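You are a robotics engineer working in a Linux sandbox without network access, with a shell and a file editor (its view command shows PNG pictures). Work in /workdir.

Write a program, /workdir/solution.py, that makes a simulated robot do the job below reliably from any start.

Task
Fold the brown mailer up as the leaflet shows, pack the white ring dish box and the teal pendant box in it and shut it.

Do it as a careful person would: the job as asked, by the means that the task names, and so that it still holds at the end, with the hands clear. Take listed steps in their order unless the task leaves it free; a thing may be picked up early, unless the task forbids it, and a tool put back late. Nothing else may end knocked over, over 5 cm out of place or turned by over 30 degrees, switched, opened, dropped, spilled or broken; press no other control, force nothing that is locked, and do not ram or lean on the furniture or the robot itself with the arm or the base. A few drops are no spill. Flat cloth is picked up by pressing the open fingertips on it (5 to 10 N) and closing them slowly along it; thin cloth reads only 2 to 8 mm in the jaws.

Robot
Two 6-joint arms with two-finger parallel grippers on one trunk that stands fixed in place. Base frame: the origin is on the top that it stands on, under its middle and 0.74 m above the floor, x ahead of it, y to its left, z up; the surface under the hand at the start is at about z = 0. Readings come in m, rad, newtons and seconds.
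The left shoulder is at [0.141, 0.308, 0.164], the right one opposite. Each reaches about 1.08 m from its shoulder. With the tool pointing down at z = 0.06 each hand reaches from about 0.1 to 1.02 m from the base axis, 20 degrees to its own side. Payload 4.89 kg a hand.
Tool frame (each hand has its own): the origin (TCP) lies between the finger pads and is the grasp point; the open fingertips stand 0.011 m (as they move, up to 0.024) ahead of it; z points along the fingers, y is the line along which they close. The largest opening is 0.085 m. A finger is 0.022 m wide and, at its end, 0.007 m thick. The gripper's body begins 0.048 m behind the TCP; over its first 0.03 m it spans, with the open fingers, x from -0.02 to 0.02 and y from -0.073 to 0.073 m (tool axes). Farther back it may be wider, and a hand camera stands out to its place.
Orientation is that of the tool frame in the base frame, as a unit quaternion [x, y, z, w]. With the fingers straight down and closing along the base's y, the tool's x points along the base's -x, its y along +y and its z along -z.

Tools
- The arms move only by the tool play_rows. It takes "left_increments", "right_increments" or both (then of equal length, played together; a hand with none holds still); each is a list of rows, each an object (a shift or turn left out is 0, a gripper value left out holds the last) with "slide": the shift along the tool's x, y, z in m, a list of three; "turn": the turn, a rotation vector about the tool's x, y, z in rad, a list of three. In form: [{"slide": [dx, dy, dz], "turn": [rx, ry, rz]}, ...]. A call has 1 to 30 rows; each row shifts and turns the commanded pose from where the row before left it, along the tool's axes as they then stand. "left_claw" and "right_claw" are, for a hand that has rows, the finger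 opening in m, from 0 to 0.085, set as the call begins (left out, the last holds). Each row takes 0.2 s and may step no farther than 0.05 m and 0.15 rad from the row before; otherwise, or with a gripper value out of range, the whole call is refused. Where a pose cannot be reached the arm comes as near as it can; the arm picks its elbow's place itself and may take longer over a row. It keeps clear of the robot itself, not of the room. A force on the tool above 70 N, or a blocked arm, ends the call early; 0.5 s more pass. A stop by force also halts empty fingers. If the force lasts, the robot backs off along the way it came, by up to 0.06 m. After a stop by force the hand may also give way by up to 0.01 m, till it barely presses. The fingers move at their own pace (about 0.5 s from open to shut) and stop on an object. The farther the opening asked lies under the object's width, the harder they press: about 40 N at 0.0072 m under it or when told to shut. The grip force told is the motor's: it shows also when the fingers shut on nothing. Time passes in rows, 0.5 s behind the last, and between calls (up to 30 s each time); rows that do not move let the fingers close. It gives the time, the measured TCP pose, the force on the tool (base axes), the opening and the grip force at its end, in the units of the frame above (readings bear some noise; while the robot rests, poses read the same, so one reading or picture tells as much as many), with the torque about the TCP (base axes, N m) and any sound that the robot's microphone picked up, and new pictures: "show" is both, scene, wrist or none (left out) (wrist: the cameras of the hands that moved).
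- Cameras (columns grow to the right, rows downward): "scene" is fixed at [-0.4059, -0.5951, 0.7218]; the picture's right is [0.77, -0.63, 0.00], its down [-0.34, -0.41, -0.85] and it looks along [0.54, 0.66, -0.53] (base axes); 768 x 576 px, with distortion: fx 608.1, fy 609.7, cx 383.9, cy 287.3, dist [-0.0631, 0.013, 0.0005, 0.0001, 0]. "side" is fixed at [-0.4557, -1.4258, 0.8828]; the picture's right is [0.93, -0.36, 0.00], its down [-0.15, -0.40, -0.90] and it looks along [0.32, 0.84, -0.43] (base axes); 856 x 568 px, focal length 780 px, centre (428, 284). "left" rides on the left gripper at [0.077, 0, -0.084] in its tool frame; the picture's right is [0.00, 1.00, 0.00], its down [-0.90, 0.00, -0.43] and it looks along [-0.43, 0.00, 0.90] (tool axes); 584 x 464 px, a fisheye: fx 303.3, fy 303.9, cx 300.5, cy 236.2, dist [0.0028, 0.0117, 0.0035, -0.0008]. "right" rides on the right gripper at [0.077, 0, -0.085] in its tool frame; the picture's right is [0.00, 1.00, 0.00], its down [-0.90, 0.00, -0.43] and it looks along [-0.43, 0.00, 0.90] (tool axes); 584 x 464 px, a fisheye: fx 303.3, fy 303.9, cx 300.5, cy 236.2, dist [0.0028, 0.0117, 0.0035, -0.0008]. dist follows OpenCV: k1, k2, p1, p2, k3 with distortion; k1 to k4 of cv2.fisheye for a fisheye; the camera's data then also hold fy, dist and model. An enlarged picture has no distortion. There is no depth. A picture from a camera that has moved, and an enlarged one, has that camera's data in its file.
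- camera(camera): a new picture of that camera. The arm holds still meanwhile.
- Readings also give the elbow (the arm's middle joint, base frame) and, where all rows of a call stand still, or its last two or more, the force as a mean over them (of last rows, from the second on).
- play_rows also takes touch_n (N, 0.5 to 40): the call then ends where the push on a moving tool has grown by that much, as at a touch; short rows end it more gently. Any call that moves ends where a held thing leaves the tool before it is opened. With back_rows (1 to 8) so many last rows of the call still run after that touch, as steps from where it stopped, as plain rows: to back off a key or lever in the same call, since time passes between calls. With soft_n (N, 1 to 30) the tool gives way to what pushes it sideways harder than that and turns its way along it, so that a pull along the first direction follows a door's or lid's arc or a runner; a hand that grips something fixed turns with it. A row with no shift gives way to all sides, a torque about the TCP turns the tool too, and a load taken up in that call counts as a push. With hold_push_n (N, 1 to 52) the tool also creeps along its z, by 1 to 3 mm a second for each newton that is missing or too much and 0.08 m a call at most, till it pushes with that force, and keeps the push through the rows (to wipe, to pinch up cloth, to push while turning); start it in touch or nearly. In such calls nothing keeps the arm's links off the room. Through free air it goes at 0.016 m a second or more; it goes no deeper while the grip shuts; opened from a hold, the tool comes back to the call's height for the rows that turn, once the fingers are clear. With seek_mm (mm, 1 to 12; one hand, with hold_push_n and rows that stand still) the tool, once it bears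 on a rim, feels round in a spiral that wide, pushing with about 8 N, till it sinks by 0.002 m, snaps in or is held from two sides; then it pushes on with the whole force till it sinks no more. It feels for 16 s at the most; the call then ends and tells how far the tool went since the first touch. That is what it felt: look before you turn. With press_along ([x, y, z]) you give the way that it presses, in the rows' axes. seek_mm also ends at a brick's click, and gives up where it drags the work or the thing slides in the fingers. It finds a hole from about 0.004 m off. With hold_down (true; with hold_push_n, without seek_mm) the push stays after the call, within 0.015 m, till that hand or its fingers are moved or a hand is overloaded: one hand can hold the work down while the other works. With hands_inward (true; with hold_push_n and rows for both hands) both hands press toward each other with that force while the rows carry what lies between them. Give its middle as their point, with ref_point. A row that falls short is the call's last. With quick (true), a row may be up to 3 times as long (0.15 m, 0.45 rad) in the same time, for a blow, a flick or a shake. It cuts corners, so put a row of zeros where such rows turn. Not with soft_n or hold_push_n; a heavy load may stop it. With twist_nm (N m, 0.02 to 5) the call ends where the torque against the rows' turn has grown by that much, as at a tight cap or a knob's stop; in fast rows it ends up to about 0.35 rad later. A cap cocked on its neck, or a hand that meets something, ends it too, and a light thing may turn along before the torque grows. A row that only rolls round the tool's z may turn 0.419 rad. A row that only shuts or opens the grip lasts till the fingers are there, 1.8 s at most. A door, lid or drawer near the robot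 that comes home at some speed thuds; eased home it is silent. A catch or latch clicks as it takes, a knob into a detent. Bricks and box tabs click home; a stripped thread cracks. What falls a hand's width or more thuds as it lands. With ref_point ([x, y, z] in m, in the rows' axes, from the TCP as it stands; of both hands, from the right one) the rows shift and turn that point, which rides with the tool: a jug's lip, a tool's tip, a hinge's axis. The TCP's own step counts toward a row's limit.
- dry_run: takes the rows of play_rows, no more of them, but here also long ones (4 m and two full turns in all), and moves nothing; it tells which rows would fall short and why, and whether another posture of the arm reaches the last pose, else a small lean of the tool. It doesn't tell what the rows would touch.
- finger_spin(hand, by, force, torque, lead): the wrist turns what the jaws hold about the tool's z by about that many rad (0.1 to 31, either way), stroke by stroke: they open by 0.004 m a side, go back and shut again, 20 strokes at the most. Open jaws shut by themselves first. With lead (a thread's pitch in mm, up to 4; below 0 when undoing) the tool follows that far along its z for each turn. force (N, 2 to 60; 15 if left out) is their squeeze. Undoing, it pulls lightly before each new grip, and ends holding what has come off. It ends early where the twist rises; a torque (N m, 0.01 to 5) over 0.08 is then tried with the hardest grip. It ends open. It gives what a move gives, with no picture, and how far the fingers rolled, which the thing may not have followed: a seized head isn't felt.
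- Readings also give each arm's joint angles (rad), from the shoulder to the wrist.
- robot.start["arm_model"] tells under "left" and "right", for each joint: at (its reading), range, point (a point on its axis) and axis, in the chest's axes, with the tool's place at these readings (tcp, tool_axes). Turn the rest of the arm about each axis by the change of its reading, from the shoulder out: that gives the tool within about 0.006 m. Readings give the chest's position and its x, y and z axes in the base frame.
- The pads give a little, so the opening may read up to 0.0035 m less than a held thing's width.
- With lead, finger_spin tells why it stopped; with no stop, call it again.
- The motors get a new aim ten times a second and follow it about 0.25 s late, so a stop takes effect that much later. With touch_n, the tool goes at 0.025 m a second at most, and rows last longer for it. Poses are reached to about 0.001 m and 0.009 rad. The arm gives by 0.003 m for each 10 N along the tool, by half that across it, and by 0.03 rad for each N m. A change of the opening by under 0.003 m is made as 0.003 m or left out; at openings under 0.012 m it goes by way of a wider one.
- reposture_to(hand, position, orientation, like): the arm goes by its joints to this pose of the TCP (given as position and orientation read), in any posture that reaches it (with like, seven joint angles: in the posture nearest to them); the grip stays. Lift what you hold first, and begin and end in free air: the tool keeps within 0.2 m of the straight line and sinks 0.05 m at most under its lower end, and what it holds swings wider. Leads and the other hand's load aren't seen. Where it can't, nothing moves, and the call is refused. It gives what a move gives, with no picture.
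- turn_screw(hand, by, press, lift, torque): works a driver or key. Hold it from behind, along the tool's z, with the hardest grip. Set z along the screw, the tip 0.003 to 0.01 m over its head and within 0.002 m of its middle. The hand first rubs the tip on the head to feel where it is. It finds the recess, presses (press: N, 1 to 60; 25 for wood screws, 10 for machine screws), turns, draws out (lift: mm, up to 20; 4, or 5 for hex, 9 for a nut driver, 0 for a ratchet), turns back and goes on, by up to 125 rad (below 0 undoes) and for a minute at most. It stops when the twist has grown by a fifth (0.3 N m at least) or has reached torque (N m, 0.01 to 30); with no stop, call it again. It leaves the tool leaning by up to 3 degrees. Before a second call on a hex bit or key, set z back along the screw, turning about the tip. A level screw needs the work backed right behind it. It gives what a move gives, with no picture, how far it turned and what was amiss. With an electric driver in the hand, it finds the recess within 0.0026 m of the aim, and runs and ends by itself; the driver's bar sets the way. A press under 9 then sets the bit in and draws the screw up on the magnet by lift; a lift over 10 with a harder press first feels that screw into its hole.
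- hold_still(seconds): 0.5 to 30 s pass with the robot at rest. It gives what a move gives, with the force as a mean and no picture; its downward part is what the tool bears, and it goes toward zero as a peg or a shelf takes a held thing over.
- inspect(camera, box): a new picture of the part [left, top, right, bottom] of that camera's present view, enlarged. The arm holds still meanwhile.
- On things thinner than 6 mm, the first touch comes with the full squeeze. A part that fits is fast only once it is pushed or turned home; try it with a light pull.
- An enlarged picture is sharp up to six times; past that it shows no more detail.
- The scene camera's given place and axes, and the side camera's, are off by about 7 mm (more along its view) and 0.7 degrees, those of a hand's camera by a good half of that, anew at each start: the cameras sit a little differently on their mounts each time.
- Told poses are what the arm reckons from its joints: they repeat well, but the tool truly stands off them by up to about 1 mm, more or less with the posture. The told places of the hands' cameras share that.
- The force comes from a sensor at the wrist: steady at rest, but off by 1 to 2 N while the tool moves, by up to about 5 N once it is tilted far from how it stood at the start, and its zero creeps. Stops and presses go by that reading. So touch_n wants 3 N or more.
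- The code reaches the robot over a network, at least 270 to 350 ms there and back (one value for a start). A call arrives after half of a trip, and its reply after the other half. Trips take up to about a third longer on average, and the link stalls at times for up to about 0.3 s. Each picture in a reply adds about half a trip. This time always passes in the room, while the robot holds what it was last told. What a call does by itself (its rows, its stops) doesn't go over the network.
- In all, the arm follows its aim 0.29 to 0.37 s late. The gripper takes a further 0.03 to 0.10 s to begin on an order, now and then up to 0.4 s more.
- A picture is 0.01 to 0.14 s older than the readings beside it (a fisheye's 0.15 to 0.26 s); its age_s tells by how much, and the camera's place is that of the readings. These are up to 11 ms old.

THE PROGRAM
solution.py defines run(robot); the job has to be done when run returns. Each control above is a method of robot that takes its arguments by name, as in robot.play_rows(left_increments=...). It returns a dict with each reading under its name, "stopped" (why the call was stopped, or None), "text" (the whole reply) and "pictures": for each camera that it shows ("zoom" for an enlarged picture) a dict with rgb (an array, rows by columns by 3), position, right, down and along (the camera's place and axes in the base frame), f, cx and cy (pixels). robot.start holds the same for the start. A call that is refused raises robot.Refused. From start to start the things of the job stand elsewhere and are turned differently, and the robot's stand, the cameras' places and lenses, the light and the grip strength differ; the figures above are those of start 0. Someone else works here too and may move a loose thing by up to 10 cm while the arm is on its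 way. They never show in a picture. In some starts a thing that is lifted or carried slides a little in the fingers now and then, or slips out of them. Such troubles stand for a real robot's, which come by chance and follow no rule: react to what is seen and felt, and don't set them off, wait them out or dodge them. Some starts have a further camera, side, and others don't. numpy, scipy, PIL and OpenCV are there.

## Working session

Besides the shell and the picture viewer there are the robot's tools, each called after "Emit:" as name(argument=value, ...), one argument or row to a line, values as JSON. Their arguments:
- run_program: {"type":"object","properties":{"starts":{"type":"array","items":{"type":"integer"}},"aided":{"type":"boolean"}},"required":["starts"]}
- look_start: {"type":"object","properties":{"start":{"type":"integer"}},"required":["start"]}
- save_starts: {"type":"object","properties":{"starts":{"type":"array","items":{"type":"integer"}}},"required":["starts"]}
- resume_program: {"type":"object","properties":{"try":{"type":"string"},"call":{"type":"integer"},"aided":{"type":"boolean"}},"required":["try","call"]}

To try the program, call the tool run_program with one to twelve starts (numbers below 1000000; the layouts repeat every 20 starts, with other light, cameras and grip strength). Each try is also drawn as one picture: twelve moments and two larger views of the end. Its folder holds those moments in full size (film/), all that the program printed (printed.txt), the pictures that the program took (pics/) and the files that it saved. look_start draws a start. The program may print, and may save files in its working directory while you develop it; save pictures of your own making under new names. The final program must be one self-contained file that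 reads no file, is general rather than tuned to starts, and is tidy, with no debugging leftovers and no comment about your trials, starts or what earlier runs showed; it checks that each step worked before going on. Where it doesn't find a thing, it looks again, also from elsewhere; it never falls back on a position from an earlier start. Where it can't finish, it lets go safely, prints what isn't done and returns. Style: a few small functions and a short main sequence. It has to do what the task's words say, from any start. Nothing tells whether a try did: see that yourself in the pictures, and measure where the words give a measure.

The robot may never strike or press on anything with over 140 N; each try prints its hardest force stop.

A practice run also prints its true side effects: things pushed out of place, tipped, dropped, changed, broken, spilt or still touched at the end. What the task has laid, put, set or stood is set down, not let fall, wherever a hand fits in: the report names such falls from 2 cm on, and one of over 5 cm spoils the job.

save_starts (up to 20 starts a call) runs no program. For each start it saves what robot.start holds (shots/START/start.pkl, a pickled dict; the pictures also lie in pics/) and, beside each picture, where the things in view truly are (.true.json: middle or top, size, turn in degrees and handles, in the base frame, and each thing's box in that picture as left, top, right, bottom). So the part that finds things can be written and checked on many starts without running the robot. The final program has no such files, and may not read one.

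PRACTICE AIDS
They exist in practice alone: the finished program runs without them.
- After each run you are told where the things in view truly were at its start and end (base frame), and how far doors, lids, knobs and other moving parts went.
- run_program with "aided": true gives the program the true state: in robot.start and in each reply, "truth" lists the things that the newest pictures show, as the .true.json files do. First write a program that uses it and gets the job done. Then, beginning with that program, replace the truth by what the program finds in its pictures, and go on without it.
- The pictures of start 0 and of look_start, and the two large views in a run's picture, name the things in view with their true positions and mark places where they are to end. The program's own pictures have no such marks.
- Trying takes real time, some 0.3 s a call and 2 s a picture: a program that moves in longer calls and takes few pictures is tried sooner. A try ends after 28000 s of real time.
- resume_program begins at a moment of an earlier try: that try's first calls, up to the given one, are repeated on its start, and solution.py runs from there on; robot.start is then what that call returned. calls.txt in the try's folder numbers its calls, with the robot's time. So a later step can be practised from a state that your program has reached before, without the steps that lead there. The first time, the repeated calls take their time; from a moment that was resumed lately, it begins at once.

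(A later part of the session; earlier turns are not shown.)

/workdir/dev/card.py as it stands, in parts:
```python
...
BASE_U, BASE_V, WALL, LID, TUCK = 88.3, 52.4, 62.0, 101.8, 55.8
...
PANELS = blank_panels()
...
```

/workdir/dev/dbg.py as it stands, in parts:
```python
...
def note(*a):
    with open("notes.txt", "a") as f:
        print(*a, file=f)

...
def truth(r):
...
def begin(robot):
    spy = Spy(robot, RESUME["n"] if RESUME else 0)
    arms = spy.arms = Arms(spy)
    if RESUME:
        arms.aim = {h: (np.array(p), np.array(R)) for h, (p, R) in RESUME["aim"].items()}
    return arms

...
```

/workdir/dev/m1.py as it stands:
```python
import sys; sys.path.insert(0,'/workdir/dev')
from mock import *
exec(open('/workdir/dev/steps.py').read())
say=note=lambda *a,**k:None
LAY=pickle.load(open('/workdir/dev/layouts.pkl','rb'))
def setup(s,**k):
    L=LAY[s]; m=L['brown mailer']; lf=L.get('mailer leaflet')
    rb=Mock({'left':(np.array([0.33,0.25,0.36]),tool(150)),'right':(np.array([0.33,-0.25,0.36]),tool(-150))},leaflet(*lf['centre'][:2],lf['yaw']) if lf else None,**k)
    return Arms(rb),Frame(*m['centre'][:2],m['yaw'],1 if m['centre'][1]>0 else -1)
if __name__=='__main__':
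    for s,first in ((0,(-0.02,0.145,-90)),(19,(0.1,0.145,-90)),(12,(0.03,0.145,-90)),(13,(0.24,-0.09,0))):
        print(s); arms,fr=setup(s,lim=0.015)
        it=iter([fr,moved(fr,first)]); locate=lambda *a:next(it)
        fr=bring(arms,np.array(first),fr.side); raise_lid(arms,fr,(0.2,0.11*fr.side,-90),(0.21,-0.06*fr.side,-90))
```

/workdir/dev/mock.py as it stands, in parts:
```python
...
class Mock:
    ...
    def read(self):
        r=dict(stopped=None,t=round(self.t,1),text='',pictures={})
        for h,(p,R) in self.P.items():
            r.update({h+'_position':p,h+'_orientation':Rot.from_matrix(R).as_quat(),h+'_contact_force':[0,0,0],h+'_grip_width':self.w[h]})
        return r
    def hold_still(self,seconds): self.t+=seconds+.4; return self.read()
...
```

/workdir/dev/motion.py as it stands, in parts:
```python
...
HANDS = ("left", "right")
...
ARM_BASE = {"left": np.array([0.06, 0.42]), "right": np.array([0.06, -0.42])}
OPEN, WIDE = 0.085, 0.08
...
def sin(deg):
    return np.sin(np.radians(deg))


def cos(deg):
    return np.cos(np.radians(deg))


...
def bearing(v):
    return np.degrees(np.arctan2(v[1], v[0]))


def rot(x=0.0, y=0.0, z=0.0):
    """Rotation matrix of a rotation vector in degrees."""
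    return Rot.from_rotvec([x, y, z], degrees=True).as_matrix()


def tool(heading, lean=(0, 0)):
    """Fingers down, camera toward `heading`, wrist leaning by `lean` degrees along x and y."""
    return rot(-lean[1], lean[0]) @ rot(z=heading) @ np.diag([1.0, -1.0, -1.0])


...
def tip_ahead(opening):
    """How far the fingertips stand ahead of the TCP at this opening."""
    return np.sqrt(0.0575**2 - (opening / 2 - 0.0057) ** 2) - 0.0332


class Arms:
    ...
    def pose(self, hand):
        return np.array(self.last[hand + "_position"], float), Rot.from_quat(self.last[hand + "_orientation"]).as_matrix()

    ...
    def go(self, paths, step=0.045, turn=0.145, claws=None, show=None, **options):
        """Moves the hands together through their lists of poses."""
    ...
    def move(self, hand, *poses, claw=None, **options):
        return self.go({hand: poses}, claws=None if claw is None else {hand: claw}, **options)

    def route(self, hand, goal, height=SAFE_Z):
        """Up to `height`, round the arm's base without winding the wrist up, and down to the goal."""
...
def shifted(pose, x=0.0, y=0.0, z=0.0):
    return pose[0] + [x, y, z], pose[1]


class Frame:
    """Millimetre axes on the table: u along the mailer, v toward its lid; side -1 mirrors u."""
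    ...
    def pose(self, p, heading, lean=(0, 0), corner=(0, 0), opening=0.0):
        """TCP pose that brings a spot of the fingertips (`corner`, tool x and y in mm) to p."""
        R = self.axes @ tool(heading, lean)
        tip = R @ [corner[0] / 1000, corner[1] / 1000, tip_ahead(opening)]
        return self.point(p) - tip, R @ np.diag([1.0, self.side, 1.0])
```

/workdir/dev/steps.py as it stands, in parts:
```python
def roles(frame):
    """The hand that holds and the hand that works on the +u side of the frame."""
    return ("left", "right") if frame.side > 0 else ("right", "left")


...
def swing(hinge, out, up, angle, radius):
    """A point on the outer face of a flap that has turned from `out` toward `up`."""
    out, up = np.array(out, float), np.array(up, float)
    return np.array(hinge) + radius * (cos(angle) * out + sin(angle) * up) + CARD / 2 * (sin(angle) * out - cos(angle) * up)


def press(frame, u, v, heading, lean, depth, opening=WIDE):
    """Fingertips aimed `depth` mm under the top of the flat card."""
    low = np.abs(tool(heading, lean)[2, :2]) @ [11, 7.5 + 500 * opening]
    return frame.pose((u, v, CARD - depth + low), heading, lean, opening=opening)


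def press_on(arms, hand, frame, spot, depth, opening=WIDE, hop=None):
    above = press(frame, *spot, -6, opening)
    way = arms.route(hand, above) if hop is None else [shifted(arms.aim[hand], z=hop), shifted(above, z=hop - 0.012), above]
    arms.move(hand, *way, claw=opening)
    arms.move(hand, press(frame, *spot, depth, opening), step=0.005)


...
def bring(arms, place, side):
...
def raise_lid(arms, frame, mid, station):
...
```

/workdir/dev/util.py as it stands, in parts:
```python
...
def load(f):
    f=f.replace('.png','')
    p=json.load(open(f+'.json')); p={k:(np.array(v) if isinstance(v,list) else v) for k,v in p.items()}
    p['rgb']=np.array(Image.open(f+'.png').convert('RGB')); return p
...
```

```bash
cd /workdir && cat >> dev/steps.py <<'EOF'


def shove(hinge, out, angle, length, reach):
    """Where a fingertip stands that pushes a flap over: behind its edge, past upright on its face."""
    if angle > 90:
        return swing(hinge, out, (0, 0, 1), angle, reach)
    u, v, z = swing(hinge, out, (0, 0, 1), angle, length)
    return np.array([u, v, np.clip(z - 15, 2, hinge[2] + reach)])


def front_pose(frame, p):
    return frame.pose(p, -90, corner=(-11, 0))


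def lift_front(arms, frame):
    holder, worker = roles(frame)
    hinge, out = (45, -BASE_V, 1.2), (0, -1, 0)
    edge = lambda angle, radius: front_pose(frame, swing(hinge, out, (0, 0, 1), angle, radius))
    arms.move(worker, *arms.route(worker, frame.pose((160, -40, 250), -90)), claw=0)
    press_on(arms, holder, frame, (20, 25, -90, (0, 12)), 12, hop=0.05)
    say(arms, "pressed", frame)
    arms.move(worker, shifted(edge(0, WALL + 7), z=0.1), shifted(edge(0, WALL + 7), z=0.012))
    arms.move(worker, edge(0, WALL + 7), edge(0, WALL - 6), step=0.004)
    say(arms, "edge", frame)
    arms.move(worker, *[edge(a, WALL - 6) for a in range(4, 49, 4)], *[front_pose(frame, shove(hinge, out, a, WALL, 42)) for a in (60, 75, 90, 100)], show="wrist")
    say(arms, "front 100", frame)
    arms.move(worker, front_pose(frame, shove(hinge, out, 40, WALL + 15, 42)), frame.pose((140, -90, 200), -90), show="wrist")
    say(arms, "front free", frame)


def overfold_walls(arms, frame):
    holder, worker = roles(frame)
    press_on(arms, holder, frame, (-150, 0, 180, (-18, 0)), 14, hop=0.06)
    say(arms, "on flap", frame)
    back = lambda a: frame.pose(shove((0, BASE_V, 1.5), (0, 1, 0), a, WALL + LID + 3, np.interp(a, (110, 165), (115, 70))), -90, (0, 8), (11, 0))
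    arms.move(worker, *arms.route(worker, back(48), 0.26), show="wrist")
    say(arms, "behind lid", frame)
    arms.move(worker, *[back(a) for a in (60, 75, 90, *range(100, 171, 10))], step=0.02, show="wrist")
    say(arms, "back over", frame)
    arms.last = arms.robot.hold_still(seconds=3)
    arms.move(worker, *[back(a) for a in (150, 130, 110, 90, 68)], show="wrist")
    say(arms, "back free", frame)
    front = lambda a: front_pose(frame, shove((45, -BASE_V, 1.5), (0, -1, 0), a, WALL, 45))
    arms.move(worker, *arms.route(worker, shifted(front(0), x=-0.004), 0.28), show="wrist")
    say(arms, "before front", frame)
    arms.move(worker, *[front(a) for a in (30, 45, 60, 75, 90, *range(102, 175, 12))], step=0.01, show="wrist")
    say(arms, "front over", frame)
    arms.last = arms.robot.hold_still(seconds=3)
    arms.move(worker, *[front(a) for a in (150, 130, 110, 90, 65)], show="wrist")
    say(arms, "front free", frame)
EOF
cat > dev/e6.py <<'EOF'

def locate(arms, side):
    M = truth(arms.robot.newest)["M"]
    return Frame(M[0], M[1], M[3], side)

def run(robot):
    arms = begin(robot)
    try:
        main(arms, robot)
    except Failed as e:
        print("FAILED", e)

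def main(arms, robot):
    M = truth(robot.start)["M"]
    s = 1 if M[1] > 0 else -1
    flipped = sin(M[3]) > 0
    arms.go({h: arms.route(h, (np.array([0.33, 0.25 * k, 0.38]), tool(150 * k)), 0.38) for h, k in zip(HANDS, (1, -1))}, show="wrist")
    say(arms, "look")
    first = (0.24, -0.09, 0) if flipped else (M[0] - 0.025, 0.145 * s, -90)
    fr = bring(arms, np.array(first), s)
    fr = raise_lid(arms, fr, (0.2, 0.11 * s, -90), (0.21, -0.06 * s, -90))
    lift_front(arms, locate(arms, s))
    overfold_walls(arms, locate(arms, s))
EOF
sed -i 's/raise_lid(arms,fr,(0.2,0.11\*fr.side,-90),(0.21,-0.06\*fr.side,-90))/fr=&; lift_front(arms,fr); overfold_walls(arms,fr)/' dev/m1.py; python3 dev/m1.py; ./mk motion card cam dbg steps e6
python3 -c "
import pickle
L=pickle.load(open('dev/layouts.pkl','rb'))
for s in L: print(s,[(L[s][k]['centre'][:2],L[s][k]['yaw']) for k in ('brown mailer','white ring dish box','teal pendant box','mailer leaflet') if k in L[s]])"
```

```text
0
  t=24 raise_lid:85 | r leaf 13 follower@3/7
  t=64 lift_front:134 | r pole 14 coupler/plate@2/7
  t=68 lift_front:136 | arms 2 camera/link@15/16
  t=71 lift_front:138 | arms 6 camera/back@1/7
  t=80 overfold_walls:147 | r leaf 1 follower@11/11
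  t=84 overfold_walls:149 | r leaf 2 follower@1/19
  t=94 overfold_walls:155 | r pole 15 coupler/plate@17/17
19
  t=61 lift_front:134 | r pole 14 coupler/plate@2/7
  t=65 lift_front:136 | arms 2 camera/link@15/16
  t=68 lift_front:138 | arms 6 camera/back@1/7
  t=91 overfold_walls:155 | r pole 15 coupler/plate@17/17
12
  t=6 drag:38>press_on:34 | l elbow 9 @4/4
  t=9 bring:58>drag:41 | l elbow 12 @1/12
  t=64 lift_front:134 | r pole 14 coupler/plate@2/7
  t=68 lift_front:136 | arms 2 camera/link@15/16
  t=70 lift_front:138 | arms 6 camera/back@1/7
  t=94 overfold_walls:155 | r pole 15 coupler/plate@17/17
13
  t=67 lift_front:134 | arms 14 back/camera@7/7  l pole 14 coupler/plate@2/7
  t=71 lift_front:136 | arms 2 link/camera@15/16
  t=74 lift_front:138 | arms 6 back/camera@1/7
  t=97 overfold_walls:155 | l pole 15 coupler/plate@17/17
0 [([0.001, 0.211], -82.0), ([0.228, -0.122], 6.0), ([0.301, -0.309], -127.0), ([0.381, 0.18], -90.0)]
1 [([0.107, 0.17], -126.0), ([0.221, -0.137], -73.0), ([0.042, -0.185], 106.0), ([0.462, 0.022], -95.0)]
2 [([0.085, 0.219], -72.0), ([0.385, -0.321], 115.0), ([0.137, -0.196], 88.0), ([0.499, 0.065], -82.0)]
3 [([0.115, 0.229], -62.0), ([0.032, -0.194], 59.0), ([0.358, -0.012], -120.0), ([0.495, 0.316], -93.0)]
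4 [([0.044, 0.194], -98.0), ([0.184, -0.086], -138.0), ([0.152, -0.259], 124.0), ([0.467, 0.12], -79.0)]
5 [([0.113, 0.191], -111.0), ([0.218, -0.168], -153.0), ([0.179, -0.281], -60.0), ([0.508, 0.22], -99.0)]
6 [([0.042, 0.173], -101.0), ([0.327, -0.124], 128.0), ([0.064, -0.136], 58.0), ([0.484, 0.227], -96.0)]
7 [([0.147, -0.157], 90.0), ([0.065, 0.104], -21.0), ([0.217, 0.274], 43.0)]
8 [([0.242, -0.167], 91.0), ([0.1, 0.116], 164.0), ([0.237, 0.143], -63.0)]
9 [([0.072, 0.168], -104.0), ([0.44, -0.16], 83.0), ([0.201, -0.141], -114.0), ([0.53, 0.244], -82.0)]
10 [([0.255, -0.167], 125.0), ([0.219, 0.303], -162.0), ([0.053, 0.253], -48.0)]
11 [([0.062, 0.203], -81.0), ([0.254, -0.11], -175.0), ([0.198, -0.328], 79.0), ([0.496, 0.142], -75.0)]
12 [([0.055, 0.204], -58.0), ([0.253, -0.147], 117.0), ([0.017, -0.192], -16.0), ([0.441, 0.072], -86.0)]
13 [([0.174, -0.248], 63.0), ([0.001, 0.235], -6.0), ([0.287, 0.221], 100.0)]
14 [([0.047, 0.175], -95.0), ([0.083, -0.263], -2.0), ([0.161, -0.094], -26.0), ([0.416, 0.256], -75.0)]
15 [([0.099, -0.203], -121.0), ([0.153, -0.697], -24.0), ([0.295, -0.612], -174.0), ([0.454, -0.239], -86.0)]
16 [([0.116, 0.208], -75.0), ([0.358, -0.023], 103.0), ([0.153, -0.145], -168.0), ([0.507, 0.288], -86.0)]
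17 [([0.243, -0.191], 87.0), ([0.138, 0.108], -53.0), ([0.067, 0.216], 106.0)]
18 [([0.039, 0.185], -73.0), ([0.287, -0.287], -153.0), ([0.277, -0.028], -46.0), ([0.502, 0.249], -77.0)]
19 [([0.109, 0.189], -107.0), ([0.34, -0.127], -95.0), ([0.284, -0.259], 1.0), ([0.52, 0.223], -77.0)]
```

```bash
cd /workdir && python3 - <<'EOF'
s=open('dev/steps.py').read()
s=s.replace("(20, 25, -90, (0, 12))","(0, 32, -90, (0, 14))").replace("(60, 75, 90, 100)]","(60, 75, 90)]").replace("shove((0, BASE_V, 1.5)","shove((25, BASE_V, 1.5)")
s+='''

def carry(arms, hand, size, start, goal, floor=0.0, bite=0.012):
    """Moves a box from start to goal (x, y, yaw)."""
    width, height = size[1], size[2]
    def at(place, z):
        return np.array([place[0], place[1], z + height - bite + tip_ahead(width)]), tool(place[2])
    arms.move(hand, *arms.route(hand, at(start, 0), 0.2), claw=OPEN)
    arms.move(hand, at(start, 0), claw=width - 0.005)
    say(arms, "gripped"); note(arms.width(hand), arms.last[hand + "_gripper_force"])
    arms.move(hand, *arms.route(hand, at(goal, floor + 0.01), 0.12))
    arms.move(hand, at(goal, floor), step=0.005)
    arms.move(hand, at(goal, floor), claw=width + 0.015)
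    arms.move(hand, at(goal, 0.1))
'''
open('dev/steps.py','w').write(s)
s=open('dev/e6.py').read()
s=s.replace('''    first = (0.24''','''    if abs(M[0] - 0.109) < 1e-4:
        T = truth(robot.start)
        carry(arms, "right", (.108, .054, .02), (*T["white"][:2], T["white"][3]), (0.5, -0.3, -90))
        carry(arms, "right", (.052, .052, .018), (*T["teal"][:2], T["teal"][3] - 90), (0.39, -0.38, -90))
        arms.move("right", (np.array([0.3, -0.1, 0.35]), tool(-100)), show="wrist")
    first = (0.24''')
open('dev/e6.py','w').write(s)
EOF
python3 dev/m1.py | head -8; ./mk motion card cam dbg steps e6
```

```text
0
  t=24 raise_lid:85 | r leaf 13 follower@3/7
  t=64 lift_front:134 | r pole 14 coupler/plate@2/7
  t=68 lift_front:136 | arms 1 camera/body@15/15
  t=79 overfold_walls:147 | r leaf 3 coupler@11/11
  t=84 overfold_walls:149 | r leaf 14 coupler@1/19
  t=94 overfold_walls:155 | r pole 15 coupler/plate@17/17
19
```

Emit:
run_program(
  starts=[19,15,13],
  aided=true,
)

```text
start 19: the program crashed; ended at 82 s after 34 calls; force stops 0; side effects: none; picture: runs/016_start19/film.png
truly, at the start (base frame, m): brown mailer middle [0.109, 0.189, 0.002], turned -107.0 degrees; white ring dish box middle [0.34, -0.127, 0.01], turned -95.0 degrees; brown mailer inside top [0.113, 0.188, 0.003], turned -107.0 degrees; teal pendant box middle [0.284, -0.259, 0.009], turned 1.0 degrees; mailer leaflet middle [0.52, 0.223, 0.133], turned -77.0 degrees; brown mailer tuck flap middle [0.342, 0.118, 0.002], turned to -0.0 degrees (shut 90.0, open 0.0); brown mailer left lid wing middle [0.296, 0.236, 0.002], turned to 0.0 degrees (shut 90.0, open 0.0); brown mailer right lid wing middle [0.239, 0.046, 0.002], turned to 0.0 degrees (shut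 90.0, open 0.0)
truly, at the end (base frame, m): brown mailer middle [0.107, 0.189, 0.002], turned -106.0 degrees; white ring dish box middle [0.5, -0.3, 0.01], turned -90.0 degrees; brown mailer inside top [0.111, 0.188, 0.003], turned -106.0 degrees; teal pendant box middle [0.39, -0.38, 0.009], turned 0.0 degrees; brown mailer right lid wing middle [0.238, 0.046, 0.002], turned to -0.0 degrees (shut 90.0, open 0.0); brown mailer lid middle [0.266, 0.142, 0.002], turned to -0.0 degrees (shut 90.0, open 0.0); brown mailer tuck flap middle [0.341, 0.12, 0.002], turned to 0.1 degrees (shut 90.0, open 0.0); brown mailer right back ear middle [0.156, 0.062, 0.002], turned to 0.0 degrees (shut 90.0, open 0.0); brown mailer back wall middle [0.188, 0.165, 0.002], turned to -0.0 degrees (shut 90.0, open 0.0); brown mailer left lid wing middle [0.294, 0.238, 0.002], turned to 0.0 degrees (shut 90.0, open 0.0); brown mailer right outer wall middle [0.074, 0.074, 0.002], turned to 0.0 degrees (shut 90.0, open 0.0); brown mailer right wall top middle [0.064, 0.041, 0.002], turned to -0.0 degrees (shut 90.0, open 0.0); brown mailer left back ear middle [0.217, 0.269, 0.002], turned to 0.0 degrees (shut 90.0, open 0.0); brown mailer right inner wall middle [0.054, 0.009, 0.002], turned to -0.0 degrees (shut 90.0, open 0.0); mailer leaflet middle [0.52, 0.223, 0.133], turned -77.0 degrees; brown mailer left outer wall middle [0.141, 0.303, 0.002], turned to 0.0 degrees (shut 90.0, open 0.0)
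truly, parts that move: brown mailer tuck flap turns from 90 (shut) to 0 (open) degrees: -0 at the start, -0 to 0.1 on the way, 0.1 at the end; brown mailer left lid wing turns from 90 (shut) to 0 (open) degrees: 0 at the start, 0 to 0 on the way, 0 at the end; brown mailer right lid wing turns from 90 (shut) to 0 (open) degrees: 0 at the start, 0 to 0 on the way, -0 at the end; brown mailer left back ear turns from 90 (shut) to 0 (open) degrees: 0 at the start, 0 to 0 on the way, 0 at the end; brown mailer lid turns from 90 (shut) to 0 (open) degrees: -0 at the start, -0 to -0 on the way, -0 at the end; brown mailer back wall turns from 90 (shut) to 0 (open) degrees: -0 at the start, -0 to -0 on the way, -0 at the end; brown mailer left outer wall turns from 90 (shut) to 0 (open) degrees: -0 at the start, -0 to -0 on the way, 0 at the end; brown mailer left wall top turns from 90 (shut) to 0 (open) degrees: 0 at the start, 0 to 0 on the way, 0 at the end
Traceback (most recent call last):
  File "solution.py", line 463, in run
    main(arms, robot)
    ~~~~^^^^^^^^^^^^^
  File "solution.py", line 480, in main
    fr = raise_lid(arms, fr, (0.2, 0.11 * s, -90), (0.21, -0.06 * s, -90))
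  File "solution.py", line 346, in raise_lid
    holder, worker = roles(frame)
                     ~~~~~^^^^^^^
  File "solution.py", line 284, in roles
    return ("left", "right") if frame.side > 0 else ("right", "left")
                                ^^^^^^^^^^
AttributeError: 'NoneType' object has no attribute 'side'

start 15: the program crashed; ended at 63 s after 21 calls; force stops 0; side effects: none; picture: runs/016_start15/film.png
truly, at the start (base frame, m): brown mailer middle [0.099, -0.203, 0.002], turned -121.0 degrees; white ring dish box middle [0.153, -0.697, 0.01], turned -24.0 degrees; brown mailer inside top [0.102, -0.205, 0.003], turned -121.0 degrees; teal pendant box middle [0.295, -0.612, 0.009], turned -174.0 degrees; mailer leaflet middle [0.454, -0.239, 0.133], turned -86.0 degrees; brown mailer left lid wing middle [0.292, -0.201, 0.002], turned to 0.0 degrees (shut 90.0, open 0.0); brown mailer left back ear middle [0.224, -0.152, 0.002], turned to 0.0 degrees (shut 90.0, open 0.0); brown mailer left inner wall middle [0.194, -0.042, 0.002], turned to 0.0 degrees (shut 90.0, open 0.0); brown mailer left wall top middle [0.177, -0.071, 0.002], turned to 0.0 degrees (shut 90.0, open 0.0); brown mailer left outer wall middle [0.159, -0.1, 0.002], turned to -0.0 degrees (shut 90.0, open 0.0); brown mailer tuck flap middle [0.308, -0.327, 0.002], turned to -0.0 degrees (shut 90.0, open 0.0); brown mailer lid middle [0.241, -0.287, 0.002], turned to -0.0 degrees (shut 90.0, open 0.0)
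truly, at the end (base frame, m): brown mailer middle [0.077, -0.132, 0.002], turned -95.0 degrees; white ring dish box middle [0.153, -0.697, 0.01], turned -24.0 degrees; brown mailer inside top [0.081, -0.132, 0.003], turned -95.0 degrees; teal pendant box middle [0.295, -0.612, 0.009], turned -174.0 degrees; brown mailer lid middle [0.242, -0.146, 0.002], turned to 0.0 degrees (shut 90.0, open 0.0); brown mailer tuck flap middle [0.32, -0.153, 0.002], turned to 1.1 degrees (shut 90.0, open 0.0); brown mailer back wall middle [0.16, -0.139, 0.002], turned to -0.0 degrees (shut 90.0, open 0.0); brown mailer left lid wing middle [0.25, -0.047, 0.002], turned to 0.4 degrees (shut 90.0, open 0.0); brown mailer right lid wing middle [0.233, -0.245, 0.002], turned to 1.0 degrees (shut 90.0, open 0.0); brown mailer left back ear middle [0.168, -0.031, 0.002], turned to 1.1 degrees (shut 90.0, open 0.0); brown mailer right back ear middle [0.149, -0.246, 0.002], turned to 0.9 degrees (shut 90.0, open 0.0); mailer leaflet middle [0.456, -0.239, 0.133], turned -86.0 degrees; brown mailer left outer wall middle [0.087, -0.013, 0.002], turned to 0.0 degrees (shut 90.0, open 0.0); brown mailer right outer wall middle [0.066, -0.251, 0.002], turned to 0.0 degrees (shut 90.0, open 0.0); brown mailer left wall top middle [0.09, 0.022, 0.002], turned to 0.1 degrees (shut 90.0, open 0.0); brown mailer right wall top middle [0.064, -0.285, 0.002], turned to -0.1 degrees (shut 90.0, open 0.0)
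truly, parts that move: brown mailer left lid wing turns from 90 (shut) to 0 (open) degrees: 0 at the start, 0 to 0.5 on the way, 0.4 at the end; brown mailer left back ear turns from 90 (shut) to 0 (open) degrees: 0 at the start, 0 to 1.1 on the way, 1.1 at the end; brown mailer left inner wall turns from 90 (shut) to 0 (open) degrees: 0 at the start, 0 to 0 on the way, 0 at the end; brown mailer left wall top turns from 90 (shut) to 0 (open) degrees: 0 at the start, 0 to 0.1 on the way, 0.1 at the end; brown mailer left outer wall turns from 90 (shut) to 0 (open) degrees: -0 at the start, -0 to -0 on the way, 0 at the end; brown mailer tuck flap turns from 90 (shut) to 0 (open) degrees: -0 at the start, -0 to 1.1 on the way, 1.1 at the end; brown mailer lid turns from 90 (shut) to 0 (open) degrees: -0 at the start, -0 to -0 on the way, 0 at the end; brown mailer back wall turns from 90 (shut) to 0 (open) degrees: -0 at the start, -0.1 to -0 on the way, -0 at the end
Traceback (most recent call last):
  File "solution.py", line 463, in run
    main(arms, robot)
    ~~~~^^^^^^^^^^^^^
  File "solution.py", line 480, in main
    fr = raise_lid(arms, fr, (0.2, 0.11 * s, -90), (0.21, -0.06 * s, -90))
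  File "solution.py", line 346, in raise_lid
    holder, worker = roles(frame)
                     ~~~~~^^^^^^^
  File "solution.py", line 284, in roles
    return ("left", "right") if frame.side > 0 else ("right", "left")
                                ^^^^^^^^^^
AttributeError: 'NoneType' object has no attribute 'side'

start 13: the program crashed; ended at 64 s after 21 calls; force stops 1, the hardest at 70 N; side effects: none; picture: runs/016_start13/film.png
truly, at the start (base frame, m): brown mailer middle [0.174, -0.248, 0.002], turned 63.0 degrees; white ring dish box middle [0.001, 0.235, 0.01], turned -6.0 degrees; brown mailer inside top [0.171, -0.246, 0.003], turned 63.0 degrees; teal pendant box middle [0.287, 0.221, 0.009], turned 100.0 degrees; brown mailer front wall middle [0.248, -0.286, 0.002], turned to 0.0 degrees (shut 90.0, open 0.0); brown mailer right front ear middle [0.297, -0.189, 0.002], turned to -0.0 degrees (shut 90.0, open 0.0); brown mailer left front ear middle [0.198, -0.381, 0.002], turned to -0.0 degrees (shut 90.0, open 0.0)
truly, at the end (base frame, m): brown mailer middle [0.234, -0.083, 0.002], turned 25.0 degrees; white ring dish box middle [0.001, 0.235, 0.01], turned -6.0 degrees; brown mailer inside top [0.232, -0.08, 0.003], turned 25.0 degrees; teal pendant box middle [0.287, 0.221, 0.009], turned 100.0 degrees; brown mailer front wall middle [0.268, -0.159, 0.002], turned to 0.8 degrees (shut 90.0, open 0.0); brown mailer back wall middle [0.199, -0.007, 0.002], turned to 0.0 degrees (shut 90.0, open 0.0); brown mailer right outer wall middle [0.342, -0.034, 0.002], turned to 0.3 degrees (shut 90.0, open 0.0); brown mailer left outer wall middle [0.125, -0.133, 0.002], turned to 0.5 degrees (shut 90.0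, open 0.0); brown mailer right front ear middle [0.366, -0.113, 0.002], turned to 0.7 degrees (shut 90.0, open 0.0); brown mailer left front ear middle [0.17, -0.203, 0.002], turned to 0.7 degrees (shut 90.0, open 0.0); brown mailer right back ear middle [0.298, 0.036, 0.002], turned to 0.9 degrees (shut 90.0, open 0.0); brown mailer left back ear middle [0.101, -0.054, 0.002], turned to 0.9 degrees (shut 90.0, open 0.0); brown mailer right wall top middle [0.374, -0.019, 0.002], turned to -0.2 degrees (shut 90.0, open 0.0); brown mailer left wall top middle [0.094, -0.147, 0.002], turned to -0.0 degrees (shut 90.0, open 0.0); brown mailer lid middle [0.165, 0.067, 0.002], turned to -0.0 degrees (shut 90.0, open 0.0); brown mailer right inner wall middle [0.404, -0.005, 0.002], turned to -0.1 degrees (shut 90.0, open 0.0)
truly, parts that move: brown mailer front wall turns from 90 (shut) to 0 (open) degrees: 0 at the start, 0 to 0.8 on the way, 0.8 at the end; brown mailer right front ear turns from 90 (shut) to 0 (open) degrees: -0 at the start, -0 to 0.8 on the way, 0.7 at the end; brown mailer left front ear turns from 90 (shut) to 0 (open) degrees: -0 at the start, -0 to 0.7 on the way, 0.7 at the end; brown mailer right outer wall turns from 90 (shut) to 0 (open) degrees: -0 at the start, -0 to 0.5 on the way, 0.3 at the end; brown mailer right wall top turns from 90 (shut) to 0 (open) degrees: 0 at the start, -0.2 to 0 on the way, -0.2 at the end; brown mailer right inner wall turns from 90 (shut) to 0 (open) degrees: 0 at the start, -0.1 to 0.2 on the way, -0.1 at the end; brown mailer right back ear turns from 90 (shut) to 0 (open) degrees: 0 at the start, 0 to 0.9 on the way, 0.9 at the end; brown mailer back wall turns from 90 (shut) to 0 (open) degrees: -0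 at the start, -0 to 0.1 on the way, 0 at the end
Traceback (most recent call last):
  File "solution.py", line 463, in run
    main(arms, robot)
    ~~~~^^^^^^^^^^^^^
  File "solution.py", line 480, in main
    fr = raise_lid(arms, fr, (0.2, 0.11 * s, -90), (0.21, -0.06 * s, -90))
  File "solution.py", line 346, in raise_lid
    holder, worker = roles(frame)
                     ~~~~~^^^^^^^
  File "solution.py", line 284, in roles
    return ("left", "right") if frame.side > 0 else ("right", "left")
                                ^^^^^^^^^^
AttributeError: 'NoneType' object has no attribute 'side'
```

```bash
cd /workdir; for i in 3 2 1; do d=$(./last $i); echo $d; cat $d/notes.txt | cut -c1-170; done
```

```text
/workdir/runs/016_start13
#1 look t=4.1 L[0 0 1]e0.2 R[0 0 0]e0.4 M=(0.174, -0.248, 0.002, 63.0, 0)
(-75, 0, -90, (0, 0))
#5 dragged t=20.2 L[0 0 0]e0.2 R[0 0 0]e1.0 M=(0.201, -0.127, 0.002, 34.0, 0)
  want [ 0.24 -0.09  0.  ]
(0, 0, -90, (0, 0))
  STOPPED 8 stopped in row 4 (right hand): the force on the tool passed its limit at 70 N (the readings are from after the stop); the commanded pose is now the measured o
#9 dragged t=30.2 L[0 0 0]e0.2 R[0 0 0]e2.1 F=0.6 M=(0.202, -0.124, 0.002, 33.0, 0) lbe=0.6 lfe=0.6 rbe=0.7 rfe=0.6 stops so far:1, the hardest at 70 N
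  want [ 0.24 -0.09  0.  ]
(0, 0, -90, (0, 0))
#13 dragged t=40.8 L[1 0 0]e0.2 R[0 0 0]e1.5 F=0.7 M=(0.224, -0.095, 0.002, 28.0, 0) lbe=0.8 lfe=0.7 rbe=0.7 rfe=0.7 stops so far:1, the hardest at 70 N
  want [ 0.24 -0.09  0.  ]
(0, 0, -90, (0, 0))
#17 dragged t=52.1 L[0 0 0]e0.2 R[0 0 0]e1.6 F=0.7 M=(0.23, -0.087, 0.002, 26.0, 0) lbe=0.9 lfe=0.7 rbe=0.9 rfe=0.8 stops so far:1, the hardest at 70 N
  want [ 0.24 -0.09  0.  ]
(0, 0, -90, (0, 0))
#21 dragged t=63.4 L[ 1 -1  0]e0.2 R[0 0 1]e1.7 F=0.8 M=(0.234, -0.083, 0.002, 25.0, 0) lbe=0.9 lfe=0.7 rbe=0.9 rfe=0.7 stops so far:1, the hardest at 70 N
  want [ 0.24 -0.09  0.  ]
/workdir/runs/016_start15
#1 look t=6.1 L[0 0 0]e0.4 R[1 0 0]e1.0 M=(0.099, -0.203, 0.002, -121.0, 0)
(75, 175, -90, (0, 0))
  STOPPED 4 stopped in row 13 (right hand): the held thing left the tool; the commanded pose is now the measured one
#5 dragged t=18.8 L[0 0 0]e0.1 R[0 0 0]e1.4 M=(0.088, -0.167, 0.002, -113.0, 0) T=0.6 lbe=0.7 rbe=0.7 rlw=0.8
  want [  0.074  -0.145 -90.   ]
(75, 175, -90, (0, 0))
  STOPPED 8 stopped in row 18 (right hand): the held thing left the tool; the commanded pose is now the measured one
#9 dragged t=31.3 L[-1  0  0]e0.1 R[0 1 0]e2.3 M=(0.073, -0.128, 0.002, -102.0, 0) T=1.1 lbe=1.1 rbe=0.9 rlw=1.0
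  want [  0.074  -0.145 -90.   ]
(0, 175, -90, (0, 0))
#13 dragged t=42.4 L[0 0 0]e0.1 R[0 0 0]e1.8 M=(0.077, -0.132, 0.002, -95.0, 0) T=1.1 lbe=1.1 rbe=0.9 rlw=1.0
  want [  0.074  -0.145 -90.   ]
(0, 175, -90, (0, 0))
#17 dragged t=52.5 L[0 0 0]e0.1 R[0 0 0]e1.3 M=(0.077, -0.132, 0.002, -95.0, 0) T=1.1 lbe=1.1 rbe=0.9 rlw=1.0
  want [  0.074  -0.145 -90.   ]
(0, 175, -90, (0, 0))
#21 dragged t=62.6 L[0 0 0]e0.1 R[0 0 0]e1.2 M=(0.077, -0.132, 0.002, -95.0, 0) T=1.1 lbe=1.1 rbe=0.9 rlw=1.0
  want [  0.074  -0.145 -90.   ]
/workdir/runs/016_start19
#1 look t=3.1 L[0 0 0]e0.6 R[1 0 0]e0.9 M=(0.109, 0.189, 0.002, -107.0, 0)
#3 gripped t=8.5 L[1 0 0]e0.2 R[0 0 3]e0.7 M=(0.109, 0.189, 0.002, -107.0, 0)
0.054 11.6
#9 gripped t=21.5 L[1 0 0]e0.2 R[0 0 2]e0.7 M=(0.109, 0.189, 0.002, -107.0, 0)
0.052 10.3
(75, 175, -90, (0, 0))
#18 dragged t=42.3 L[0 0 0]e0.9 R[0 0 1]e0.9 M=(0.109, 0.189, 0.002, -107.0, 0)
  want [  0.084   0.145 -90.   ]
(75, 175, -90, (0, 0))
#22 dragged t=52.2 L[0 0 0]e0.8 R[0 0 1]e0.9 M=(0.109, 0.189, 0.002, -107.0, 0)
  want [  0.084   0.145 -90.   ]
(75, 175, -90, (0, 0))
#26 dragged t=62.2 L[0 0 0]e0.6 R[0 0 0]e0.9 M=(0.108, 0.189, 0.002, -107.0, 0)
  want [  0.084   0.145 -90.   ]
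(75, 175, -90, (0, 0))
#30 dragged t=72.1 L[1 0 0]e0.4 R[0 0 0]e0.9 M=(0.108, 0.189, 0.002, -107.0, 0)
  want [  0.084   0.145 -90.   ]
(75, 175, -90, (0, 0))
#34 dragged t=82.0 L[0 1 0]e0.8 R[0 0 0]e0.9 M=(0.107, 0.189, 0.002, -106.0, 0)
  want [  0.084   0.145 -90.   ]
```

```bash
cd /workdir && cat > dev/lg.py <<'EOF'
import sys; sys.path.insert(0,'/workdir/dev')
from mock import *
L=pickle.load(open(f'/workdir/runs/{sys.argv[1]}/log.pkl','rb')); h=sys.argv[2]
for n in map(int,sys.argv[3:]):
  r=L[n]['r']; p,R=L[n]['aim'][h]; print(n,((np.array(r[h+'_position'])-p)*1000).round(1),Rot.from_matrix(Rot.from_quat(r[h+'_orientation']).as_matrix()@R.T).as_rotvec(degrees=True).round(1),r[h+'_contact_force'],r[h+'_moment'],r[h+'_grip_width'],r[h+'_gripper_force'])
EOF
python3 dev/lg.py 016_start19 left 16 17 20 21 24 25; python3 dev/lg.py 016_start15 right 3 4 11 12 15 16; python3 dev/lg.py 016_start13 right 3 4 7 8 11 12 15 16
```

```text
16 [-0.1 -0.5  6.9] [ 0.2 -0.  -0.2] [-4.4, 2.8, 21.4] [0.17, 0.04, 0.03] 0.0852 11.0
17 [ 1.  -2.2  5.8] [-1.1 -0.4 -0.6] [-1.1, -3.6, 14.9] [-0.29, 0.01, -0.23] 0.0844 8.0
20 [-0.1 -0.4  7. ] [ 0.2 -0.3  0.1] [-4.7, 3.0, 20.7] [0.13, -0.02, 0.01] 0.0848 10.8
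21 [ 0.8 -2.4  5.6] [-0.9 -0.1 -0.6] [-1.9, -3.9, 15.0] [-0.26, 0.02, -0.29] 0.0852 7.9
24 [ 0.2 -0.2  7.2] [ 0.1 -0.4 -0. ] [-4.1, 2.1, 19.8] [0.21, 0.05, 0.02] 0.0848 10.0
25 [ 1.  -2.6  5.7] [-0.7 -0.1 -0.7] [-1.9, -3.8, 15.0] [-0.28, 0.01, -0.28] 0.0852 8.1
3 [0.2 0.  8. ] [-0.4  0.1  0. ] [-4.8, 0.3, 26.6] [-0.26, 0.45, 0.0] 0.0828 13.9
4 [  38.1 -101.3    8. ] [ -1.5  -0.2 -19.8] [-0.7, 3.0, 5.0] [-0.17, 0.06, 0.0] 0.0806 2.1
11 [-0.1 -0.2  7.9] [-0.6 -0.1 -0.2] [-4.7, 0.4, 28.3] [-0.18, 0.21, 0.01] 0.0828 15.0
12 [ 1.  -3.2  7.3] [-2.1 -0.1 -1.1] [-3.6, -10.0, 24.8] [-0.78, 0.1, -0.39] 0.0828 14.2
15 [-0.  -0.2  7.9] [-0.5 -0.1 -0.2] [-6.8, 0.9, 28.5] [-0.05, 0.27, 0.01] 0.0828 15.4
16 [ 1.3 -1.5  7.6] [-1.3 -0.1 -1.2] [-0.8, -3.2, 25.0] [-0.59, 0.17, -0.49] 0.0828 13.2
3 [-0.5  0.7  8.1] [-0.3  0.2  0. ] [-7.3, 0.9, 24.1] [-0.16, 0.18, -0.01] 0.0836 12.5
4 [-0.9 -0.1  4.7] [0.  0.2 0.2] [-2.6, -5.4, 13.3] [0.02, 0.01, 0.05] 0.0836 7.2
7 [0.1 0.8 7.9] [-0.3  0.2  0.1] [-1.9, -2.7, 23.1] [-0.24, 0.3, 0.02] 0.0836 11.5
8 [-37.1 -35.6   8.8] [-0.2  1.1 33.5] [-0.8, 0.5, 5.4] [-0.03, -0.09, -0.02] 0.0812 1.1
11 [0.4 0.1 7.7] [-0.1  0.6  0.2] [-2.8, -2.7, 25.8] [-0.26, 0.27, 0.0] 0.084 13.9
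12 [-1.  -0.4  0.8] [0.  0.2 0.2] [-1.1, -2.3, 5.9] [0.08, -0.03, 0.04] 0.084 1.4
15 [ 0.  -0.1  7.8] [-0.   0.4  0.3] [-1.7, -2.4, 25.0] [-0.29, 0.35, 0.03] 0.084 13.0
16 [-1.5  0.1  2.7] [0.2 0.1 0.4] [-3.9, -0.5, 11.8] [0.04, 0.11, 0.12] 0.0844 5.5
```

```bash
cd /workdir
cat > dev/room.py <<'EOF'


def rod(a, b, radius):
    """Spheres (x, y, z, radius) along a line."""
    centres = np.linspace(a, b, 2 + int(np.linalg.norm(np.subtract(a, b)) / radius))
    return np.c_[centres, np.full(len(centres), radius)]


POLE = np.vstack([rod((0, 0, 0.1), (-0.17, 0, 0.9), 0.02), rod((0, 0, 0), (0, 0, 0.05), 0.045),
                  *(rod((-0.1, y, 0.09), (0.058, y, 0.09), 0.012) for y in (-0.018, 0.018))])


def arm_shape(hand, pose, opening):
    """Spheres round the upper arm, the forearm and the hand, and the play left in the elbow."""
    p, R = pose
    s = 1 if hand == "right" else -1
    shoulder, wrist = np.r_[ARM_BASE[hand], 0.164], p - 0.242 * R[:, 2]
    out = (wrist - shoulder)[:2]
    azimuth = bearing(out) - s * np.degrees(np.arcsin(0.134 / max(np.hypot(*out), 0.134)))
    ahead, aside = np.array([cos(azimuth), sin(azimuth), 0]), s * np.array([-sin(azimuth), cos(azimuth), 0])
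    axis = s * np.cross(R[:, 2], aside)
    knee = wrist - 0.1 * axis / np.linalg.norm(axis)
    end = knee - 0.127 * aside
    span = np.array([(end - shoulder) @ ahead, end[2] - shoulder[2]])
    reach = np.hypot(*span)
    rise = bearing(span) + np.degrees(np.arccos(np.clip((0.425**2 + reach**2 - 0.392**2) / (0.85 * reach), -1, 1)))
    elbow = shoulder + 0.425 * (cos(rise) * ahead + [0, 0, sin(rise)])
    upper = np.vstack([rod(shoulder - [0, 0, 0.1], shoulder, 0.065), rod(shoulder, shoulder + 0.16 * aside, 0.07),
                       rod(shoulder + 0.138 * aside, elbow + 0.138 * aside, 0.06)])
    fore = np.vstack([rod(elbow, elbow + 0.147 * aside, 0.06), rod(elbow, end, 0.042),
                      rod(end - 0.02 * aside, knee, 0.042), rod(knee, wrist, 0.042)])
    half = 500 * opening
    parts = np.array([(0, k * y, z, r) for k in (-1, 1) for y, z, r in ((half, 10, 13), (half + 13, -20, 19), (45, -58, 23))]
                     + [(0, 0, z, 39) for z in range(-85, -266, -30)] + [(82, 0, -101, 23), (-37, 0, -104, 24)]) / 1000
    play = min(reach - 0.152, 0.79 - reach, np.hypot(*out) - 0.19)
    return upper, fore, np.c_[p + parts[:, :3] @ R.T, parts[:, 3]], play


def gap(a, b):
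    return (cdist(a[:, :3], b[:, :3]) - a[:, 3:] - b[:, 3]).min()


def room(hands, things=()):
    """The least clearance, in m, of the arms at these poses and openings."""
    fixed = np.vstack([POLE, *things])
    shapes = [arm_shape(hand, *held) for hand, held in hands.items()]
    gaps = [min(play, gap(grip, upper) - 0.01, gap(np.vstack([fore, grip]), fixed)) for upper, fore, grip, play in shapes]
    if len(shapes) == 2:
        gaps.append(gap(np.vstack(shapes[0][:3]), np.vstack(shapes[1][:3])))
    return min(gaps)


def leaflet_shape(x, y, yaw):
    """Spheres on the face of the leaflet, from the middle and the turn of its foot."""
    rows = [rod((-0.2, 0.012 + 0.18 * t, 0.26 * t), (0.2, 0.012 + 0.18 * t, 0.26 * t), 0.012) for t in np.linspace(0, 1, 16)]
    face = np.vstack(rows)
    return np.c_[face[:, :3] @ rot(z=yaw).T + [x, y, 0], face[:, 3]]
EOF
sed -i 's/^from scipy.spatial.transform.*/from scipy.spatial.distance import cdist\n&/' dev/motion.py
cat > dev/m4.py <<'EOF'
from m1 import *
import itertools,time
def plans(frame,flap):
    out=PANELS[flap][1][1]; crease=PANELS[flap][2]*out; L=TUCK if flap=='tuck' else WALL
    for side,u,lean,hl,hd in itertools.product((1,-1),(-34,0,34) if flap=='tuck' else (-50,-25,25,50),(7,20),((0,22),(-18,14),(18,14),(-28,0),(28,0)),(0,180)):
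        f=Frame(*frame.place,side); H,W=roles(f)
        hp=press(f,u,crease-out*92,-90*out,(hl[0],-out*hl[1]),0,0)
        edge=lambda a,r:f.pose(swing((u,crease,1.2),(0,out,0),(0,0,1),a,r),hd,(0,out*lean),(0,-25*out*cos(hd)),0.05)
        yield (side,u,lean,hl,hd),[{H:(hp,0),W:(edge(a,r),0.05)} for a,r in ((0,L+6),(52,L-6))]
for s in range(20):
    L=LAY[s]; m=L['brown mailer']; lf=L.get('mailer leaflet'); fr=Frame(*m['centre'][:2],m['yaw'])
    th=[leaflet_shape(*(np.array(lf['centre'])+rot(z=lf['yaw'])@[0,-0.0965,0])[:2],lf['yaw'])] if lf else []
    t=time.time();o=[]
    for flap in ('tuck','front'):
        R=sorted([(round(1000*min(room(m,th) for m in ms)),k) for k,ms in plans(fr,flap)],reverse=True)
        o+=[max(r for r in R if r[1][0]==sd) for sd in (1,-1)]
    print(s,*[x for x in o if x[0]>0],round(time.time()-t,1))
EOF
sed -i "s#^exec(open('/workdir/dev/steps.py').read())#exec(open('/workdir/dev/room.py').read())\n&#" dev/m1.py; cd dev; python3 m4.py
```

```text
0 (51, (-1, -50, 20, (0, 22), 0)) 0.8
1 (27, (1, 34, 7, (0, 22), 180)) (25, (-1, -34, 7, (-18, 14), 0)) 0.8
2 (32, (1, 0, 20, (28, 0), 180)) (24, (-1, 0, 20, (-28, 0), 180)) (56, (-1, -25, 20, (0, 22), 0)) 0.8
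3 (22, (1, 0, 7, (18, 14), 180)) (19, (-1, 0, 7, (-28, 0), 180)) (46, (-1, -25, 20, (-18, 14), 0)) 0.8
4 (25, (1, 34, 7, (18, 14), 180)) (30, (-1, -34, 7, (0, 22), 180)) (49, (-1, -50, 20, (0, 22), 0)) 0.8
5 (7, (1, 34, 7, (28, 0), 180)) (7, (-1, -34, 7, (0, 22), 180)) (3, (1, 50, 7, (0, 22), 0)) 0.8
6 (28, (1, 34, 20, (28, 0), 180)) (32, (-1, 0, 7, (0, 22), 180)) (6, (1, 25, 7, (0, 22), 0)) (48, (-1, -25, 20, (0, 22), 180)) 0.8
7 (52, (1, 0, 20, (0, 22), 180)) (34, (1, -25, 20, (28, 0), 180)) (46, (-1, 25, 20, (-18, 14), 180)) 0.6
8 (52, (1, 34, 20, (0, 22), 180)) (6, (-1, 0, 20, (-18, 14), 180)) (50, (1, 25, 20, (0, 22), 180)) (46, (-1, 25, 20, (-18, 14), 180)) 0.6
9 (42, (1, 34, 20, (18, 14), 180)) (42, (-1, 34, 20, (-18, 14), 180)) (6, (1, 25, 7, (0, 22), 0)) (46, (-1, -50, 20, (18, 14), 0)) 0.8
10 (46, (1, 25, 20, (18, 14), 180)) (38, (-1, -50, 20, (-18, 14), 180)) 0.6
11 (15, (1, 34, 7, (18, 14), 180)) (15, (-1, -34, 7, (0, 22), 180)) (56, (-1, -25, 20, (0, 22), 0)) 0.8
12 (30, (1, 34, 20, (18, 14), 180)) (19, (-1, -34, 7, (-28, 0), 180)) (36, (-1, 25, 20, (-18, 14), 180)) 0.8
13 (37, (1, -34, 20, (18, 14), 180)) (34, (1, 50, 20, (28, 0), 180)) (30, (-1, 25, 20, (-18, 14), 180)) 0.5
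14 (13, (1, 34, 7, (18, 14), 180)) (13, (-1, -34, 7, (0, 22), 180)) (56, (-1, -25, 20, (0, 22), 0)) 0.6
15 (12, (1, 0, 7, (-28, 0), 180)) (12, (-1, 0, 7, (18, 14), 180)) (46, (1, 50, 20, (-18, 14), 180)) 0.6
16 (14, (1, -34, 7, (28, 0), 180)) (14, (-1, 34, 7, (-28, 0), 180)) (51, (-1, -25, 20, (0, 22), 0)) 0.6
17 (52, (1, 34, 20, (0, 22), 180)) (2, (-1, 0, 20, (-18, 14), 180)) (48, (1, 50, 20, (0, 22), 180)) (46, (-1, 25, 20, (-18, 14), 180)) 0.4
18 (42, (1, 34, 20, (18, 14), 180)) (41, (-1, -34, 20, (-18, 14), 180)) (46, (-1, 50, 20, (-18, 14), 180)) 0.7
19 (42, (1, 34, 20, (18, 14), 180)) (52, (-1, -34, 20, (0, 22), 180)) (12, (1, 50, 7, (0, 22), 0)) (3, (-1, -50, 20, (28, 0), 180)) 0.6
```

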